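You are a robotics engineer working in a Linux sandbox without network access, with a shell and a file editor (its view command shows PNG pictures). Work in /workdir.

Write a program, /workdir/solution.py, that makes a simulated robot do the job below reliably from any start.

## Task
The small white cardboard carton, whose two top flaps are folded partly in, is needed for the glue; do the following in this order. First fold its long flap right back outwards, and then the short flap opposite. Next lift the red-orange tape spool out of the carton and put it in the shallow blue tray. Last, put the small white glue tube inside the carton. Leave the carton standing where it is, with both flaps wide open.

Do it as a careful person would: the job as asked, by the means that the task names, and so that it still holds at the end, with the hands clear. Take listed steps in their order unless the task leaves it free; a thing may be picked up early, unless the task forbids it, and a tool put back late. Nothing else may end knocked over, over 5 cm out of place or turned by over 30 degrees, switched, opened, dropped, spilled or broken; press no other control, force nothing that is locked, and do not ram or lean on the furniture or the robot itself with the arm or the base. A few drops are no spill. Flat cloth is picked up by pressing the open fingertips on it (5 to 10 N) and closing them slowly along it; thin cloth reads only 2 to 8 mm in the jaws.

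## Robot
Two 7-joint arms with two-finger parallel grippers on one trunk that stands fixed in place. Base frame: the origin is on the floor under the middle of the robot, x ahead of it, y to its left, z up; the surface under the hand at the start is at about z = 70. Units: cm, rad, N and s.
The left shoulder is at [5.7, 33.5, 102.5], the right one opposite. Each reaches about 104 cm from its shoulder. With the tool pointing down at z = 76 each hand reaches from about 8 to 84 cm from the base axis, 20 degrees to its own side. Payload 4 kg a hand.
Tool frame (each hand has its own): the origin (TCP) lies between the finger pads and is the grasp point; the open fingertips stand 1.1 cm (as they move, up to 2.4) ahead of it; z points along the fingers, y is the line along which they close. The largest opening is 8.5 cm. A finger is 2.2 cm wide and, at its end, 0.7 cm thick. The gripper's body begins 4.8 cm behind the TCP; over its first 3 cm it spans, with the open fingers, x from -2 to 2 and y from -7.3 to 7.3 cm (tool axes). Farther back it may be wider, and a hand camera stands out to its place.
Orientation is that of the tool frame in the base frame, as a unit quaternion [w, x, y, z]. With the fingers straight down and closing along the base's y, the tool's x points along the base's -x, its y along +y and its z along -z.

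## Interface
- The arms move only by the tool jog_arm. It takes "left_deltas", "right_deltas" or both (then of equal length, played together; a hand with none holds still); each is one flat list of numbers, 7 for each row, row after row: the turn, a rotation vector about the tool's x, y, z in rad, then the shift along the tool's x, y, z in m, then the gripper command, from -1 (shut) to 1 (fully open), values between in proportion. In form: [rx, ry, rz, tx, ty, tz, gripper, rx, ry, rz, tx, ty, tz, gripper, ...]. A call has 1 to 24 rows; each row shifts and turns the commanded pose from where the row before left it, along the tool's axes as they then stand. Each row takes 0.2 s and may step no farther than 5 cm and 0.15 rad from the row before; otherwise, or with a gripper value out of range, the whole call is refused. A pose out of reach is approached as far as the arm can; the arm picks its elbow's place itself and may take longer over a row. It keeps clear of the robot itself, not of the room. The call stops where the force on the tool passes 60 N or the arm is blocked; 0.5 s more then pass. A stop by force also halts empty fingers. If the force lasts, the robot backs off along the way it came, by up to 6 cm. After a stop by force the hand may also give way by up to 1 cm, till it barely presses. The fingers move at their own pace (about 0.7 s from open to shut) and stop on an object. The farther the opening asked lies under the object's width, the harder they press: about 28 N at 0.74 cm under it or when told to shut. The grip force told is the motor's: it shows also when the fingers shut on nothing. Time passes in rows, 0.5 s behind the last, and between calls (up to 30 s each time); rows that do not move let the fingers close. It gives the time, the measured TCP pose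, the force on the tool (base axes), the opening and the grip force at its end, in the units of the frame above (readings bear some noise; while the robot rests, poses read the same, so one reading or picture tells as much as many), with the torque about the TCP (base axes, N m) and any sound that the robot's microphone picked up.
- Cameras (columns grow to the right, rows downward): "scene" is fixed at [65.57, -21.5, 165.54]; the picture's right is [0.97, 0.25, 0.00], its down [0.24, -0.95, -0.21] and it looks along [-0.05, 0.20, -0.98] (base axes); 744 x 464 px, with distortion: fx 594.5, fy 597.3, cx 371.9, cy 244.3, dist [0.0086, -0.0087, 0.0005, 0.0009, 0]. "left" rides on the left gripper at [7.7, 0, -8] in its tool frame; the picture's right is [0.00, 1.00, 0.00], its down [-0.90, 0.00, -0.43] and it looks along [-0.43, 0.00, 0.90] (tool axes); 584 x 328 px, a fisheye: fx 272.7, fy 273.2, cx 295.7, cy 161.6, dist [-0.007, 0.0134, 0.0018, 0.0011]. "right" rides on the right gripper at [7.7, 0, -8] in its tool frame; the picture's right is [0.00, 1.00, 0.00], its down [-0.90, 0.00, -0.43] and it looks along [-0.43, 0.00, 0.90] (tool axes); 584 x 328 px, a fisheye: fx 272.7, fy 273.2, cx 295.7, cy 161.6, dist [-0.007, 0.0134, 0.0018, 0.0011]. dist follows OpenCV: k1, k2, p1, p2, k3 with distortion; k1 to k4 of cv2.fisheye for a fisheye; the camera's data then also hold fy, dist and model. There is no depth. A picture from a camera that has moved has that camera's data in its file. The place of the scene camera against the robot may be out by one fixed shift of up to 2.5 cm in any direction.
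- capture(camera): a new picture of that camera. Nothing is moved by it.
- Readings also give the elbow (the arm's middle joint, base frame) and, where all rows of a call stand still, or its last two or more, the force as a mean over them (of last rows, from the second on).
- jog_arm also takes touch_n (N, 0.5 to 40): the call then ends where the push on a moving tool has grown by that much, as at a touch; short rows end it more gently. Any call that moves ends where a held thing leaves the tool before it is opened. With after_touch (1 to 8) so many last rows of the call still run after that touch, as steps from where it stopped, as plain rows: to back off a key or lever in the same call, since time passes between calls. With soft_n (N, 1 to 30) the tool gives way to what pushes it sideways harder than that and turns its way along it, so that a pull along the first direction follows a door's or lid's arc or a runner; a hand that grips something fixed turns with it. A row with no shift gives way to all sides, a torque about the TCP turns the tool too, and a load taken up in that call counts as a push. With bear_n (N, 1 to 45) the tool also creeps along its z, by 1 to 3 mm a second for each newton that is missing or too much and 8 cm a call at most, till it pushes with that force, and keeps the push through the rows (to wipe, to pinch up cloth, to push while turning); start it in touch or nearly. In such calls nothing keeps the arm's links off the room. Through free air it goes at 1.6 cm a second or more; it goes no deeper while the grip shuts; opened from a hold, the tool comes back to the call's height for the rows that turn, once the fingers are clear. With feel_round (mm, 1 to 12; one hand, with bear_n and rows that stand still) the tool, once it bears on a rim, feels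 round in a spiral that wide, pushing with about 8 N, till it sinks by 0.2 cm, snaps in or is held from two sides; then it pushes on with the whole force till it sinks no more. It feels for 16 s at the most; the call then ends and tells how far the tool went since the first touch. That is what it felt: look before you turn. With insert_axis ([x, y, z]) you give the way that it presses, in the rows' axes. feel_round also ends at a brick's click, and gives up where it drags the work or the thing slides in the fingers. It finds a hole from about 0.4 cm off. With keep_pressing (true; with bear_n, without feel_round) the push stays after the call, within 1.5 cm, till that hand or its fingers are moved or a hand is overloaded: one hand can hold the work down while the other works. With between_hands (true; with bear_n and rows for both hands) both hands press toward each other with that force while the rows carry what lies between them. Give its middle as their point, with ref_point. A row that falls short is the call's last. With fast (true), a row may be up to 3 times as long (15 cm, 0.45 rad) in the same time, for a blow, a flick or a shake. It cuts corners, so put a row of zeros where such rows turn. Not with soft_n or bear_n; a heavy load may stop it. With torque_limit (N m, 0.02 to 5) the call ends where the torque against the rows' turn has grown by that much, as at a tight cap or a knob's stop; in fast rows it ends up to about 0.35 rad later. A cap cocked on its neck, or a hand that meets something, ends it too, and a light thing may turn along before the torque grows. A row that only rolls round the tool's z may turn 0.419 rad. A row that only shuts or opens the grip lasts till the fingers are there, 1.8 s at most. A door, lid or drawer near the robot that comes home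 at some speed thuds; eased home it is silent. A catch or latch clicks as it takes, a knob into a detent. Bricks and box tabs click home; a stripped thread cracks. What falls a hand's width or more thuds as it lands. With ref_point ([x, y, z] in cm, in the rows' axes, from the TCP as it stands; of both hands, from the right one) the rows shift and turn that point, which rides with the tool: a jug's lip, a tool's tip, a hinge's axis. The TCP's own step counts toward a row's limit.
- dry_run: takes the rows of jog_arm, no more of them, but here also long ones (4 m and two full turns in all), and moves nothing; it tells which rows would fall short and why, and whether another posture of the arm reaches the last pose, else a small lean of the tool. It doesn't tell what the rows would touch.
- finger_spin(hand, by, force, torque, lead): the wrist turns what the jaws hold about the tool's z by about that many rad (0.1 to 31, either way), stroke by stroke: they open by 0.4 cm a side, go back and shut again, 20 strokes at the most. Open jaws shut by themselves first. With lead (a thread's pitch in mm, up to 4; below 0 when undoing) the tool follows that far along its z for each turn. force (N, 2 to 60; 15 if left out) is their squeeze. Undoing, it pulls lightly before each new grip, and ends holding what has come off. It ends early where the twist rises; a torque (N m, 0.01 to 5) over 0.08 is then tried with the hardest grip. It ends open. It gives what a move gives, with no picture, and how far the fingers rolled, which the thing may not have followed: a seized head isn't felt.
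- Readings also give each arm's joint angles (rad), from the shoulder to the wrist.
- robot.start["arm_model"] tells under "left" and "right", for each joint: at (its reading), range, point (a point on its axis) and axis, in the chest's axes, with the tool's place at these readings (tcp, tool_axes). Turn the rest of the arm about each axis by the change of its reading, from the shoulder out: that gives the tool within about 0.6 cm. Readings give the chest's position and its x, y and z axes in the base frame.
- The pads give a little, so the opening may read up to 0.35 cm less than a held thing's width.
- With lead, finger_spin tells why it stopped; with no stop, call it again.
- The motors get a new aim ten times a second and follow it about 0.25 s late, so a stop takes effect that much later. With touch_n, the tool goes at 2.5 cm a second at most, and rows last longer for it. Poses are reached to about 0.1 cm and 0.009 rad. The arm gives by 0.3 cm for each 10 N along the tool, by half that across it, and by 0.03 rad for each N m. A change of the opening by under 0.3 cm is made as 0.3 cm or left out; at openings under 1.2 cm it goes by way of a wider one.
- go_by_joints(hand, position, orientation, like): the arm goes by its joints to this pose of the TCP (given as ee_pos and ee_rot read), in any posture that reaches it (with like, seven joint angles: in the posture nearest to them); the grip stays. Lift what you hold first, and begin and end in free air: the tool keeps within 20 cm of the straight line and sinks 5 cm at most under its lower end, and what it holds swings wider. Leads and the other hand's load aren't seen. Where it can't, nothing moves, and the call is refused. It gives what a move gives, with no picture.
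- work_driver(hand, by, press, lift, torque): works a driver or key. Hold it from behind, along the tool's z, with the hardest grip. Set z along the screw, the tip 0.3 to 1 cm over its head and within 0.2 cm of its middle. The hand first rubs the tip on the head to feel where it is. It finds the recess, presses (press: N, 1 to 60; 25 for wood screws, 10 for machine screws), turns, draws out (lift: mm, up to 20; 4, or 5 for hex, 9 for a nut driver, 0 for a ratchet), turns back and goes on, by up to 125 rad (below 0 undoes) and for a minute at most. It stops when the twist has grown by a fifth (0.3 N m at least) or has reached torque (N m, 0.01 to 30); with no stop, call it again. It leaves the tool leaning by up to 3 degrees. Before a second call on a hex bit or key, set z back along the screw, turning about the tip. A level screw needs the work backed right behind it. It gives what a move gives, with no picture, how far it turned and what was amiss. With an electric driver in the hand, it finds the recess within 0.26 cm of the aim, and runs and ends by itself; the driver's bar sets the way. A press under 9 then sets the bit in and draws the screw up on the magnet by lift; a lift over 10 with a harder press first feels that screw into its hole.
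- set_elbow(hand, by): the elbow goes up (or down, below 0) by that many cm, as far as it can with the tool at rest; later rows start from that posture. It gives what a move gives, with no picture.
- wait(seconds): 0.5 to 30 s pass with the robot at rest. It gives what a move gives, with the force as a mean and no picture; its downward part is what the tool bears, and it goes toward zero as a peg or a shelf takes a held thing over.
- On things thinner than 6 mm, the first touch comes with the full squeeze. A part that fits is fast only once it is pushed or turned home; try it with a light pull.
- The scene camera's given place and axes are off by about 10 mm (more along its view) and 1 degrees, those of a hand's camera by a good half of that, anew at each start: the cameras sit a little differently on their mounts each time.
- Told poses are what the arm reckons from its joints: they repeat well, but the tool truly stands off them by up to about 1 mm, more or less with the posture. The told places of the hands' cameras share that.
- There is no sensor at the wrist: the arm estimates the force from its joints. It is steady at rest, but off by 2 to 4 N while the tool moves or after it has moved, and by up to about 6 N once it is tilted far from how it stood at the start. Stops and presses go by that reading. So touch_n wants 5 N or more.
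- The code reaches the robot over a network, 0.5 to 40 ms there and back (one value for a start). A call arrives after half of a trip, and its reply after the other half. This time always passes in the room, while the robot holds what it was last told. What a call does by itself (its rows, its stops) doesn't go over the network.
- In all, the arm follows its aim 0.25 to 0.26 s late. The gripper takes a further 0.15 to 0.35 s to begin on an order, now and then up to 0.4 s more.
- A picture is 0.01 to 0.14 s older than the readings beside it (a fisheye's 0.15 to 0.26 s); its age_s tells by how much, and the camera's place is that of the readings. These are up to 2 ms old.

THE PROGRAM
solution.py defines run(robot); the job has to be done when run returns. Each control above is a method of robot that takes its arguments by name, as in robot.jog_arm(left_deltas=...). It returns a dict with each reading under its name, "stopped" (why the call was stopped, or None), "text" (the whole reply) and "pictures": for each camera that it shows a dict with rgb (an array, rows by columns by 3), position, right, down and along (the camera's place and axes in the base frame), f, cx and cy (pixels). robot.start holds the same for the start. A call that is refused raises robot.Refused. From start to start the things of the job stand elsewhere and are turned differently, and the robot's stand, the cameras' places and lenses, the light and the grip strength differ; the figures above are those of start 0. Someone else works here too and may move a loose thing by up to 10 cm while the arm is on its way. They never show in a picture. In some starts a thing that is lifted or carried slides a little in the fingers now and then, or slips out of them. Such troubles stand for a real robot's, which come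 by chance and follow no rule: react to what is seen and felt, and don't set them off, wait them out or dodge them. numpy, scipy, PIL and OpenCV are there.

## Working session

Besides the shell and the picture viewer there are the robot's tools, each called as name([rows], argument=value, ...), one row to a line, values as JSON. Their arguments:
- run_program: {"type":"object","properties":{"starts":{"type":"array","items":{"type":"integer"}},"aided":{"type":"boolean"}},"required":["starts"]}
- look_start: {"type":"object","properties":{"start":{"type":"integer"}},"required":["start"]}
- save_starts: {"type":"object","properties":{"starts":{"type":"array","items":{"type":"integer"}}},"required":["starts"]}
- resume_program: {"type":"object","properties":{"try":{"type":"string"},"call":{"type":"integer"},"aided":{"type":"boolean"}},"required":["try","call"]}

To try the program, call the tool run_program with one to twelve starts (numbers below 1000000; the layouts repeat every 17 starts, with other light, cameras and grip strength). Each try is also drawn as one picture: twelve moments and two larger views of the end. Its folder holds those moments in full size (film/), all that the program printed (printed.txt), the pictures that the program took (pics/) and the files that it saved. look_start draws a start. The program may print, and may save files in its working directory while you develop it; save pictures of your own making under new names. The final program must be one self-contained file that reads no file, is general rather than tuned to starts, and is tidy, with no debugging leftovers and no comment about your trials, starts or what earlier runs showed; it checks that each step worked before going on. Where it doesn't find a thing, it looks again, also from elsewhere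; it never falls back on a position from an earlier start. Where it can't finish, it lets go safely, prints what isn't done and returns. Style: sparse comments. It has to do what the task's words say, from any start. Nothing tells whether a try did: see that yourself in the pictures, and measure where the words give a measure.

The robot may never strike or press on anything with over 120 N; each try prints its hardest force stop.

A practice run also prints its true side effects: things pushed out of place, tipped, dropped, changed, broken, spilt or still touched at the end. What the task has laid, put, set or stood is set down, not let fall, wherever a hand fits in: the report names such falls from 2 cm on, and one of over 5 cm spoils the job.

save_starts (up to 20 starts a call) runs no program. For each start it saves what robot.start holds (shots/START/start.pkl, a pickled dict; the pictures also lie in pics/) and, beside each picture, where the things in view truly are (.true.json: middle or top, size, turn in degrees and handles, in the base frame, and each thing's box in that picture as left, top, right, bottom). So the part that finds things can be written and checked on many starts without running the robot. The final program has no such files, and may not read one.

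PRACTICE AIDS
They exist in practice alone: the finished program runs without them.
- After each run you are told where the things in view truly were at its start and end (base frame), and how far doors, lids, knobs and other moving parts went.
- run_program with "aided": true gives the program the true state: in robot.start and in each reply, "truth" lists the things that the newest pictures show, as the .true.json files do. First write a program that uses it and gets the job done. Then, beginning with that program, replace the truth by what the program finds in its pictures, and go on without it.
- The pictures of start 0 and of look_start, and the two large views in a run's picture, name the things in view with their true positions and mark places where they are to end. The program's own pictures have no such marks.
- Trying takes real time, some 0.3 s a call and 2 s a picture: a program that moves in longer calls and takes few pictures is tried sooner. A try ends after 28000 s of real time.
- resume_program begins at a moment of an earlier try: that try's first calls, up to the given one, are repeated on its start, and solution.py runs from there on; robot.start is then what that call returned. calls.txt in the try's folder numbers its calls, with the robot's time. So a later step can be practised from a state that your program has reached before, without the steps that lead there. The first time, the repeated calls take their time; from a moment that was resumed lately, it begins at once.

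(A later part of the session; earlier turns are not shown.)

run_program(starts=[152,153,154,155,156,157,158,159,160,161,162,163])

```text
start 152: the program ran to its end; ended at 140 s after 86 calls; force stops 0; side effects: none; picture: runs/034_start152/film.png
truly, at the start (base frame, cm): white box lid middle [68.0, -4.3, 76.8], turned to 125.0 degrees (shut 175.0, open 0.0); white box flap middle [68.0, -6.4, 75.9], turned to -125.0 degrees (shut -170.0, open 0.0); orange tape spool middle [68.0, -5.0, 71.4], turned -90.0 degrees; board tray top [52.7, -38.1, 70.2], turned -142.0 degrees; white glue tube middle [54.8, 36.7, 70.5], turned 91.0 degrees; white card box middle [68.0, -5.0, 72.1], turned 0.0 degrees; empty red can middle [76.6, 40.4, 76.8], turned -132.0 degrees; blue board tray middle [52.7, -38.1, 71.2], turned -142.0 degrees
truly, at the end (base frame, cm): white box lid middle [67.9, 0.6, 74.2], turned to 1.8 degrees (shut 175.0, open 0.0); white box flap middle [68.0, -9.6, 74.2], turned to -1.9 degrees (shut -170.0, open 0.0); orange tape spool middle [52.4, -38.2, 71.5], turned -90.0 degrees; board tray top [52.7, -38.1, 70.2], turned -142.0 degrees; white glue tube middle [67.9, -5.1, 70.6], turned 180.0 degrees; white card box middle [68.0, -5.1, 72.1], turned 1.0 degrees; blue board tray middle [52.7, -38.1, 71.2], turned -142.0 degrees; grey scrap tray middle [51.3, -70.2, 71.2], turned -90.0 degrees; empty red can middle [76.6, 40.4, 76.8], turned -132.0 degrees; steel alcohol dish middle [63.2, -65.2, 71.6], turned -90.0 degrees
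truly, parts that move: white box lid turns from 175 (shut) to 0 (open) degrees: 125 at the start, 1.8 to 125 on the way, 1.8 at the end; white box flap turns from -170 (shut) to 0 (open) degrees: -125 at the start, -125 to -1.9 on the way, -1.9 at the end; pliers handle turns from 0 (shut) to 38 (open) degrees: 0 at the start, 0 to 0 on the way, 0 at the end; foil tape tail turns from 0 (shut) to 100 (open) degrees: -0.2 at the start, -0.2 to -0.2 on the way, -0.2 at the end; foil tape tail turns from 0 (shut) to 100 (open) degrees: 0.2 at the start, 0.2 to 0.2 on the way, 0.2 at the end; curved tweezers arm turns from 0 (shut) to 4 (open) degrees: -0 at the start, -0 to -0 on the way, -0 at the end; straight tweezers arm turns from 0 (shut) to 4 (open) degrees: -0 at the start, -0 to -0 on the way, -0 at the end; foil tape tail turns from 0 (shut) to 100 (open) degrees: -0.2 at the start, -0.2 to -0.2 on the way, -0.2 at the end
The job is done.

start 153: the program ran to its end; ended at 134 s after 87 calls; force stops 0; side effects: none; picture: runs/034_start153/film.png
truly, at the start (base frame, cm): white box lid middle [73.0, -4.3, 76.8], turned to 125.0 degrees (shut 175.0, open 0.0); white box flap middle [73.0, -6.4, 75.9], turned to -125.0 degrees (shut -170.0, open 0.0); orange tape spool middle [73.0, -5.0, 71.4], turned -90.0 degrees; board tray top [71.9, -19.3, 70.2], turned 15.0 degrees; white glue tube middle [66.3, 31.3, 70.5], turned -103.0 degrees; white card box middle [73.0, -5.0, 72.1], turned 0.0 degrees; blue board tray middle [71.9, -19.3, 71.2], turned 15.0 degrees; empty red can middle [81.6, 40.4, 76.8], turned -132.0 degrees
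truly, at the end (base frame, cm): white box lid middle [73.0, 0.6, 74.3], turned to 3.1 degrees (shut 175.0, open 0.0); white box flap middle [73.0, -9.6, 74.2], turned to -1.4 degrees (shut -170.0, open 0.0); orange tape spool middle [72.0, -19.6, 71.5], turned -90.0 degrees; board tray top [71.9, -19.3, 70.2], turned 15.0 degrees; white glue tube middle [73.1, -5.1, 70.6], turned 180.0 degrees; white card box middle [73.0, -5.0, 72.1], turned 0.0 degrees; grey scrap tray middle [56.3, -70.2, 71.2], turned -90.0 degrees; steel alcohol dish middle [68.2, -65.2, 71.6], turned -90.0 degrees
truly, parts that move: white box lid turns from 175 (shut) to 0 (open) degrees: 125 at the start, 3.1 to 125 on the way, 3.1 at the end; white box flap turns from -170 (shut) to 0 (open) degrees: -125 at the start, -125 to -1.4 on the way, -1.4 at the end; pliers handle turns from 0 (shut) to 38 (open) degrees: 0 at the start, 0 to 0 on the way, 0 at the end; curved tweezers arm turns from 0 (shut) to 4 (open) degrees: -0 at the start, -0 to -0 on the way, -0 at the end
The job is done.

start 154: the program ran to its end; ended at 133 s after 82 calls; force stops 0; side effects: none; picture: runs/034_start154/film.png
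truly, at the start (base frame, cm): white box lid middle [78.0, 5.7, 76.8], turned to 125.0 degrees (shut 175.0, open 0.0); white box flap middle [78.0, 3.6, 75.9], turned to -125.0 degrees (shut -170.0, open 0.0); orange tape spool middle [78.0, 5.0, 71.4], turned -90.0 degrees; board tray top [62.6, -37.2, 70.2], turned -67.0 degrees; white glue tube middle [68.4, 20.6, 70.5], turned 166.0 degrees; white card box middle [78.0, 5.0, 72.1], turned 0.0 degrees; blue board tray middle [62.6, -37.2, 71.2], turned -67.0 degrees
truly, at the end (base frame, cm): white box lid middle [78.1, 10.7, 74.3], turned to 2.1 degrees (shut 175.0, open 0.0); white box flap middle [78.1, 0.5, 74.3], turned to -4.4 degrees (shut -170.0, open 0.0); orange tape spool middle [60.9, -33.8, 71.5], turned -51.0 degrees; board tray top [62.6, -37.2, 70.2], turned -67.0 degrees; white glue tube middle [78.5, 4.7, 70.6], turned -172.0 degrees; white card box middle [78.1, 5.0, 72.1], turned 0.0 degrees; blue board tray middle [62.6, -37.2, 71.2], turned -67.0 degrees; grey scrap tray middle [61.3, -60.2, 71.2], turned -90.0 degrees; steel alcohol dish middle [73.2, -55.2, 71.6], turned -90.0 degrees
truly, parts that move: white box lid turns from 175 (shut) to 0 (open) degrees: 125 at the start, 2.1 to 125 on the way, 2.1 at the end; white box flap turns from -170 (shut) to 0 (open) degrees: -125 at the start, -125 to -4.4 on the way, -4.4 at the end
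The job is done.

start 155: the program ran to its end; ended at 128 s after 84 calls; force stops 0; side effects: none; picture: runs/034_start155/film.png
truly, at the start (base frame, cm): white box lid middle [73.0, -4.3, 76.8], turned to 125.0 degrees (shut 175.0, open 0.0); white box flap middle [73.0, -6.4, 75.9], turned to -125.0 degrees (shut -170.0, open 0.0); orange tape spool middle [73.0, -5.0, 71.4], turned -90.0 degrees; board tray top [73.2, -33.8, 70.2], turned 113.0 degrees; white glue tube middle [57.3, 21.2, 70.5], turned -19.0 degrees; white card box middle [73.0, -5.0, 72.1], turned 0.0 degrees; blue board tray middle [73.2, -33.8, 71.2], turned 113.0 degrees; empty red can middle [81.6, 40.4, 76.8], turned -132.0 degrees
truly, at the end (base frame, cm): white box lid middle [73.0, 0.6, 74.2], turned to 1.0 degrees (shut 175.0, open 0.0); white box flap middle [73.0, -9.5, 74.2], turned to -0.6 degrees (shut -170.0, open 0.0); orange tape spool middle [73.6, -34.1, 71.5], turned -90.0 degrees; board tray top [73.2, -33.8, 70.2], turned 113.0 degrees; white glue tube middle [73.0, -5.0, 70.6], turned -2.0 degrees; white card box middle [73.0, -5.0, 72.1], turned 0.0 degrees; grey scrap tray middle [56.3, -70.2, 71.2], turned -90.0 degrees; blue board tray middle [73.2, -33.8, 71.2], turned 113.0 degrees; steel alcohol dish middle [68.2, -65.2, 71.6], turned -90.0 degrees; empty red can middle [81.6, 40.4, 76.8], turned -132.0 degrees
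truly, parts that move: white box lid turns from 175 (shut) to 0 (open) degrees: 125 at the start, 1 to 125 on the way, 1 at the end; white box flap turns from -170 (shut) to 0 (open) degrees: -125 at the start, -125 to -0.6 on the way, -0.6 at the end; pliers handle turns from 0 (shut) to 38 (open) degrees: 0 at the start, 0 to 0 on the way, 0 at the end; near board catch slides from 0 (shut) to 1 (open) mm: -0 at the start, -0 to -0 on the way, -0 at the end; foil tape tail turns from 0 (shut) to 100 (open) degrees: -0.2 at the start, -0.2 to -0.2 on the way, -0.2 at the end; curved tweezers arm turns from 0 (shut) to 4 (open) degrees: -0 at the start, -0 to -0 on the way, -0 at the end
The job is done.

start 156: the program ran to its end; ended at 144 s after 89 calls; force stops 0; side effects: none; picture: runs/034_start156/film.png
truly, at the start (base frame, cm): white box lid middle [73.0, 0.7, 76.8], turned to 125.0 degrees (shut 175.0, open 0.0); white box flap middle [73.0, -1.4, 75.9], turned to -125.0 degrees (shut -170.0, open 0.0); orange tape spool middle [73.0, 0.0, 71.4], turned -90.0 degrees; board tray top [70.4, -19.2, 70.2], turned -171.0 degrees; white glue tube middle [73.1, 27.2, 70.5], turned 59.0 degrees; white card box middle [73.0, 0.0, 72.1], turned 0.0 degrees; blue board tray middle [70.4, -19.2, 71.2], turned -171.0 degrees
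truly, at the end (base frame, cm): white box lid middle [73.0, 5.6, 74.3], turned to 3.0 degrees (shut 175.0, open 0.0); white box flap middle [72.9, -4.6, 74.2], turned to -2.2 degrees (shut -170.0, open 0.0); orange tape spool middle [70.5, -18.5, 71.5], turned -169.0 degrees; board tray top [70.4, -19.2, 70.2], turned -171.0 degrees; white glue tube middle [72.8, 0.1, 70.6], turned -1.0 degrees; white card box middle [73.0, -0.1, 72.1], turned 0.0 degrees; grey scrap tray middle [56.3, -65.2, 71.2], turned -90.0 degrees; steel alcohol dish middle [68.2, -60.2, 71.6], turned -90.0 degrees
truly, parts that move: white box lid turns from 175 (shut) to 0 (open) degrees: 125 at the start, 3 to 125 on the way, 3 at the end; white box flap turns from -170 (shut) to 0 (open) degrees: -125 at the start, -125 to -2.2 on the way, -2.2 at the end; near board catch slides from 0 (shut) to 1 (open) mm: -0 at the start, -0 to -0 on the way, -0 at the end; pliers handle turns from 0 (shut) to 38 (open) degrees: 0 at the start, 0 to 0 on the way, 0 at the end; foil tape tail turns from 0 (shut) to 100 (open) degrees: -0.2 at the start, -0.2 to -0.2 on the way, -0.2 at the end; curved tweezers arm turns from 0 (shut) to 4 (open) degrees: -0 at the start, -0 to -0 on the way, -0 at the end
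The job is done.

start 157: the program ran to its end; ended at 260 s after 158 calls; force stops 0; side effects: none; picture: runs/034_start157/film.png
truly, at the start (base frame, cm): white box lid middle [73.0, 0.7, 76.8], turned to 125.0 degrees (shut 175.0, open 0.0); white box flap middle [73.0, -1.4, 75.9], turned to -125.0 degrees (shut -170.0, open 0.0); orange tape spool middle [73.0, 0.0, 71.4], turned -90.0 degrees; board tray top [58.5, -13.9, 70.2], turned 175.0 degrees; white glue tube middle [57.9, 40.6, 70.5], turned 124.0 degrees; white card box middle [73.0, 0.0, 72.1], turned 0.0 degrees; blue board tray middle [58.5, -13.9, 71.2], turned 175.0 degrees; empty red can middle [81.6, 45.4, 76.8], turned -132.0 degrees
truly, at the end (base frame, cm): white box lid middle [73.1, 5.6, 74.3], turned to 2.9 degrees (shut 175.0, open 0.0); white box flap middle [73.0, -4.6, 74.2], turned to -0.9 degrees (shut -170.0, open 0.0); orange tape spool middle [58.4, -14.0, 71.5], turned -162.0 degrees; board tray top [58.5, -13.9, 70.2], turned 175.0 degrees; white glue tube middle [73.3, 0.0, 70.6], turned 179.0 degrees; white card box middle [73.0, 0.0, 72.1], turned 0.0 degrees; grey scrap tray middle [56.3, -65.2, 71.2], turned -90.0 degrees; steel alcohol dish middle [68.2, -60.2, 71.6], turned -90.0 degrees; blue board tray middle [58.5, -13.9, 71.2], turned 175.0 degrees
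truly, parts that move: white box lid turns from 175 (shut) to 0 (open) degrees: 125 at the start, 1.8 to 125 on the way, 2.9 at the end; white box flap turns from -170 (shut) to 0 (open) degrees: -125 at the start, -125 to -0.9 on the way, -0.9 at the end; curved tweezers arm turns from 0 (shut) to 4 (open) degrees: -0 at the start, -0 to -0 on the way, -0 at the end
The job is done.

start 158: the program ran to its end; ended at 142 s after 88 calls; force stops 0; side effects: none; picture: runs/034_start158/film.png
truly, at the start (base frame, cm): white box lid middle [73.0, 5.7, 76.8], turned to 125.0 degrees (shut 175.0, open 0.0); white box flap middle [73.0, 3.6, 75.9], turned to -125.0 degrees (shut -170.0, open 0.0); orange tape spool middle [73.0, 5.0, 71.4], turned -90.0 degrees; board tray top [74.2, -18.8, 70.2], turned 60.0 degrees; white glue tube middle [60.6, 45.8, 70.5], turned -52.0 degrees; white card box middle [73.0, 5.0, 72.1], turned 0.0 degrees; blue board tray middle [74.2, -18.8, 71.2], turned 60.0 degrees
truly, at the end (base frame, cm): white box lid middle [73.0, 10.6, 74.3], turned to 3.0 degrees (shut 175.0, open 0.0); white box flap middle [73.0, 0.5, 74.3], turned to -3.3 degrees (shut -170.0, open 0.0); orange tape spool middle [74.4, -19.0, 71.5], turned -168.0 degrees; board tray top [74.2, -18.8, 70.2], turned 60.0 degrees; white glue tube middle [72.9, 5.0, 70.6], turned 1.0 degrees; white card box middle [73.0, 5.0, 72.1], turned 0.0 degrees; grey scrap tray middle [56.3, -60.2, 71.2], turned -90.0 degrees; steel alcohol dish middle [68.2, -55.2, 71.6], turned -90.0 degrees; sponge middle [68.0, -65.8, 71.6]; blue phone cover middle [57.5, -74.5, 71.1], turned 0.0 degrees
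truly, parts that move: white box lid turns from 175 (shut) to 0 (open) degrees: 125 at the start, 3 to 125 on the way, 3 at the end; white box flap turns from -170 (shut) to 0 (open) degrees: -125 at the start, -125 to -3.3 on the way, -3.3 at the end; pliers handle turns from 0 (shut) to 38 (open) degrees: 0 at the start, 0 to 0 on the way, 0 at the end; foil tape tail turns from 0 (shut) to 100 (open) degrees: -0.2 at the start, -0.2 to -0.2 on the way, -0.2 at the end; curved tweezers arm turns from 0 (shut) to 4 (open) degrees: -0 at the start, -0 to -0 on the way, -0 at the end
The job is done.

start 159: the program ran to its end; ended at 154 s after 102 calls; force stops 0; side effects: none; picture: runs/034_start159/film.png
truly, at the start (base frame, cm): white box lid middle [73.0, -4.3, 76.8], turned to 125.0 degrees (shut 175.0, open 0.0); white box flap middle [73.0, -6.4, 75.9], turned to -125.0 degrees (shut -170.0, open 0.0); board tray top [62.8, -38.5, 70.2], turned 17.0 degrees; white glue tube middle [58.9, 12.3, 70.5], turned 14.0 degrees; white card box middle [73.0, -5.0, 72.1], turned 0.0 degrees; blue board tray middle [62.8, -38.5, 71.2], turned 17.0 degrees; empty red can middle [81.6, 40.4, 76.8], turned -132.0 degrees
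truly, at the end (base frame, cm): white box lid middle [73.0, 0.6, 74.2], turned to 1.6 degrees (shut 175.0, open 0.0); white box flap middle [73.0, -9.5, 74.2], turned to -1.8 degrees (shut -170.0, open 0.0); orange tape spool middle [62.4, -38.5, 71.5], turned -90.0 degrees; board tray top [62.8, -38.5, 70.2], turned 17.0 degrees; white glue tube middle [73.0, -5.1, 70.6], turned -2.0 degrees; white card box middle [73.0, -5.0, 72.1], turned 0.0 degrees; blue board tray middle [62.8, -38.5, 71.2], turned 17.0 degrees; grey scrap tray middle [56.3, -70.2, 71.2], turned -90.0 degrees; steel alcohol dish middle [68.2, -65.2, 71.6], turned -90.0 degrees
truly, parts that move: white box lid turns from 175 (shut) to 0 (open) degrees: 125 at the start, 1.6 to 125 on the way, 1.6 at the end; white box flap turns from -170 (shut) to 0 (open) degrees: -125 at the start, -125 to -1.8 on the way, -1.8 at the end; pliers handle turns from 0 (shut) to 38 (open) degrees: 0 at the start, 0 to 0 on the way, 0 at the end
The job is done.

start 160: the program ran to its end; ended at 142 s after 89 calls; force stops 0; side effects: none; picture: runs/034_start160/film.png
truly, at the start (base frame, cm): white box lid middle [73.0, 5.7, 76.8], turned to 125.0 degrees (shut 175.0, open 0.0); white box flap middle [73.0, 3.6, 75.9], turned to -125.0 degrees (shut -170.0, open 0.0); orange tape spool middle [73.0, 5.0, 71.4], turned -90.0 degrees; board tray top [65.6, -12.0, 70.2], turned 95.0 degrees; white glue tube middle [66.1, 6.1, 70.5], turned 74.0 degrees; white card box middle [73.0, 5.0, 72.1], turned 0.0 degrees; blue board tray middle [65.6, -12.0, 71.2], turned 95.0 degrees
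truly, at the end (base frame, cm): white box lid middle [73.0, 10.5, 74.2], turned to 0.9 degrees (shut 175.0, open 0.0); white box flap middle [73.1, 0.4, 74.1], turned to 0.0 degrees (shut -170.0, open 0.0); orange tape spool middle [65.4, -12.2, 71.5], turned -161.0 degrees; board tray top [65.6, -12.0, 70.2], turned 95.0 degrees; white glue tube middle [73.1, 4.7, 70.6], turned -178.0 degrees; white card box middle [73.0, 4.9, 72.1], turned 0.0 degrees; grey scrap tray middle [56.3, -60.2, 71.2], turned -90.0 degrees; steel alcohol dish middle [68.2, -55.2, 71.6], turned -90.0 degrees; sponge middle [68.0, -65.8, 71.6]; blue phone cover middle [57.5, -74.5, 71.1], turned 0.0 degrees
truly, parts that move: white box lid turns from 175 (shut) to 0 (open) degrees: 125 at the start, 0.9 to 125 on the way, 0.9 at the end; white box flap turns from -170 (shut) to 0 (open) degrees: -125 at the start, -125 to 0 on the way, 0 at the end; pliers handle turns from 0 (shut) to 38 (open) degrees: 0 at the start, 0 to 0 on the way, 0 at the end; foil tape tail turns from 0 (shut) to 100 (open) degrees: -0.2 at the start, -0.2 to -0.2 on the way, -0.2 at the end; foil tape tail turns from 0 (shut) to 100 (open) degrees: 0.2 at the start, 0.2 to 0.2 on the way, 0.2 at the end; straight tweezers arm turns from 0 (shut) to 4 (open) degrees: -0 at the start, -0 to -0 on the way, -0 at the end; foil tape tail turns from 0 (shut) to 100 (open) degrees: -0.2 at the start, -0.2 to -0.2 on the way, -0.2 at the end
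The job is done.

start 161: the program ran to its end; ended at 136 s after 88 calls; force stops 0; side effects: none; picture: runs/034_start161/film.png
truly, at the start (base frame, cm): white box lid middle [68.0, 0.7, 76.8], turned to 125.0 degrees (shut 175.0, open 0.0); white box flap middle [68.0, -1.4, 75.9], turned to -125.0 degrees (shut -170.0, open 0.0); orange tape spool middle [68.0, 0.0, 71.4], turned -90.0 degrees; board tray top [69.2, -30.8, 70.2], turned 153.0 degrees; white glue tube middle [52.0, 22.7, 70.5], turned -29.0 degrees; white card box middle [68.0, 0.0, 72.1], turned 0.0 degrees; blue board tray middle [69.2, -30.8, 71.2], turned 153.0 degrees; narrow charger lead tip middle [79.3, -44.3, 70.3], turned 179.0 degrees; steel alcohol dish middle [63.2, -60.2, 71.6], turned -90.0 degrees; wide charger lead tip middle [85.9, -41.8, 70.3], turned 135.0 degrees; narrow white charger middle [85.9, -51.0, 72.6], turned -104.0 degrees; grey scrap tray middle [51.3, -65.2, 71.2], turned -90.0 degrees
truly, at the end (base frame, cm): white box lid middle [67.9, 5.6, 74.3], turned to 3.6 degrees (shut 175.0, open 0.0); white box flap middle [67.9, -4.6, 74.3], turned to -4.1 degrees (shut -170.0, open 0.0); orange tape spool middle [69.0, -31.2, 71.5], turned -90.0 degrees; board tray top [69.2, -30.8, 70.2], turned 153.0 degrees; white glue tube middle [67.8, 0.0, 70.6], turned 0.0 degrees; white card box middle [67.9, -0.1, 72.1], turned 0.0 degrees; grey scrap tray middle [51.3, -65.2, 71.2], turned -90.0 degrees; steel alcohol dish middle [63.2, -60.2, 71.6], turned -90.0 degrees; blue board tray middle [69.2, -30.8, 71.2], turned 153.0 degrees; empty red can middle [76.6, 45.4, 76.8], turned -132.0 degrees; sponge middle [63.0, -70.8, 71.6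]
truly, parts that move: white box lid turns from 175 (shut) to 0 (open) degrees: 125 at the start, 3.6 to 125 on the way, 3.6 at the end; white box flap turns from -170 (shut) to 0 (open) degrees: -125 at the start, -125 to -4.1 on the way, -4.1 at the end; pliers handle turns from 0 (shut) to 38 (open) degrees: 0 at the start, 0 to 0 on the way, 0 at the end; foil tape tail turns from 0 (shut) to 100 (open) degrees: -0.2 at the start, -0.2 to -0.2 on the way, -0.2 at the end; foil tape tail turns from 0 (shut) to 100 (open) degrees: -0.2 at the start, -0.2 to -0.2 on the way, -0.2 at the end; foil tape tail turns from 0 (shut) to 100 (open) degrees: 0.2 at the start, 0.2 to 0.2 on the way, 0.2 at the end; curved tweezers arm turns from 0 (shut) to 4 (open) degrees: -0 at the start, -0 to -0 on the way, -0 at the end
The job is done.

start 162: the program ran to its end; ended at 130 s after 81 calls; force stops 0; side effects: none; picture: runs/034_start162/film.png
truly, at the start (base frame, cm): white box lid middle [68.0, -4.3, 76.8], turned to 125.0 degrees (shut 175.0, open 0.0); white box flap middle [68.0, -6.4, 75.9], turned to -125.0 degrees (shut -170.0, open 0.0); orange tape spool middle [68.0, -5.0, 71.4], turned -90.0 degrees; board tray top [52.5, -31.1, 70.2], turned 122.0 degrees; white glue tube middle [49.8, 25.6, 70.5], turned -15.0 degrees; white card box middle [68.0, -5.0, 72.1], turned 0.0 degrees; blue board tray middle [52.5, -31.1, 71.2], turned 122.0 degrees; empty red can middle [76.6, 40.4, 76.8], turned -132.0 degrees
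truly, at the end (base frame, cm): white box lid middle [68.1, 0.6, 74.2], turned to 1.4 degrees (shut 175.0, open 0.0); white box flap middle [68.1, -9.5, 74.2], turned to -2.0 degrees (shut -170.0, open 0.0); orange tape spool middle [53.0, -30.7, 71.5], turned -90.0 degrees; board tray top [52.5, -31.1, 70.2], turned 122.0 degrees; white glue tube middle [68.1, -5.1, 70.6], turned 1.0 degrees; white card box middle [68.1, -5.0, 72.1], turned 0.0 degrees; blue board tray middle [52.5, -31.1, 71.2], turned 122.0 degrees; grey scrap tray middle [51.3, -70.2, 71.2], turned -90.0 degrees; empty red can middle [76.6, 40.4, 76.8], turned -132.0 degrees; steel alcohol dish middle [63.2, -65.2, 71.6], turned -90.0 degrees
truly, parts that move: white box lid turns from 175 (shut) to 0 (open) degrees: 125 at the start, 1.4 to 125 on the way, 1.4 at the end; white box flap turns from -170 (shut) to 0 (open) degrees: -125 at the start, -125 to -2 on the way, -2 at the end
The job is done.

start 163: the program ran to its end; ended at 174 s after 116 calls; force stops 0; side effects: none; picture: runs/034_start163/film.png
truly, at the start (base frame, cm): white box lid middle [73.0, 0.7, 76.8], turned to 125.0 degrees (shut 175.0, open 0.0); white box flap middle [73.0, -1.4, 75.9], turned to -125.0 degrees (shut -170.0, open 0.0); orange tape spool middle [73.0, 0.0, 71.4], turned -90.0 degrees; board tray top [65.7, -31.3, 70.2], turned 131.0 degrees; white glue tube middle [62.6, 6.4, 70.5], turned -134.0 degrees; white card box middle [73.0, 0.0, 72.1], turned 0.0 degrees; blue board tray middle [65.7, -31.3, 71.2], turned 131.0 degrees; empty red can middle [81.6, 45.4, 76.8], turned -132.0 degrees
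truly, at the end (base frame, cm): white box lid middle [73.1, 5.5, 74.2], turned to 1.1 degrees (shut 175.0, open 0.0); white box flap middle [73.0, -4.6, 74.2], turned to -1.5 degrees (shut -170.0, open 0.0); orange tape spool middle [65.8, -31.2, 71.5], turned -87.0 degrees; board tray top [65.7, -31.3, 70.2], turned 131.0 degrees; white glue tube middle [73.0, -0.1, 70.6], turned 179.0 degrees; white card box middle [73.0, -0.1, 72.1], turned 0.0 degrees; blue board tray middle [65.7, -31.3, 71.2], turned 131.0 degrees; grey scrap tray middle [56.3, -65.2, 71.2], turned -90.0 degrees; steel alcohol dish middle [68.2, -60.2, 71.6], turned -90.0 degrees
truly, parts that move: white box lid turns from 175 (shut) to 0 (open) degrees: 125 at the start, 1.1 to 125 on the way, 1.1 at the end; white box flap turns from -170 (shut) to 0 (open) degrees: -125 at the start, -125 to -1.5 on the way, -1.5 at the end
The job is done.
```

```bash
cd /workdir && cat mk.sh && ls && ls src dev && wc -l src/* && ls -d */ | head -30
```

```text
#!/bin/sh
cd /workdir
if [ "$1" = final ]; then cat src/*.py > solution.py; else cat src/*.py dev/wrap.py "$@" > solution.py; fi
python3 -c "exec(open('solution.py').read())" && wc -l solution.py
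dev
mk.sh
pics
runs
shots
solution.py
src
start0
summ.py
v
dev:
at.py
base.py
br.sh
cam.py
ch.py
crop.py
d0.py
d1.py
drop.py
e1.py
e2.py
e3.py
e4.py
e5.py
e6.py
e7.py
ev_hint.py
ev_shade.py
fe.py
lib.py
mont.py
motion.py
show.py
src_bak1
t1.py
t10.py
t11.py
t12.py
t13.py
t14.py
t15.py
t16.py
t17.py
t18.py
t19.py
t2.py
t20.py
t21.py
t22.py
t23.py
t24.py
t25.py
t26.py
t27.py
t28.py
t29.py
t3.py
t30.py
t31.py
t32.py
t33.py
t34.py
t4.py
t5.py
t6.py
t7.py
t8.py
t9.py
tail.sh
tr.py
wrap.py

src:
10_geom.py
20_view.py
30_things.py
40_find.py
50_hand.py
55_plans.py
60_job.py
  127 src/10_geom.py
  147 src/20_view.py
  181 src/30_things.py
  122 src/40_find.py
  151 src/50_hand.py
   71 src/55_plans.py
  437 src/60_job.py
 1236 total
dev/
pics/
runs/
shots/
src/
start0/
v/
```

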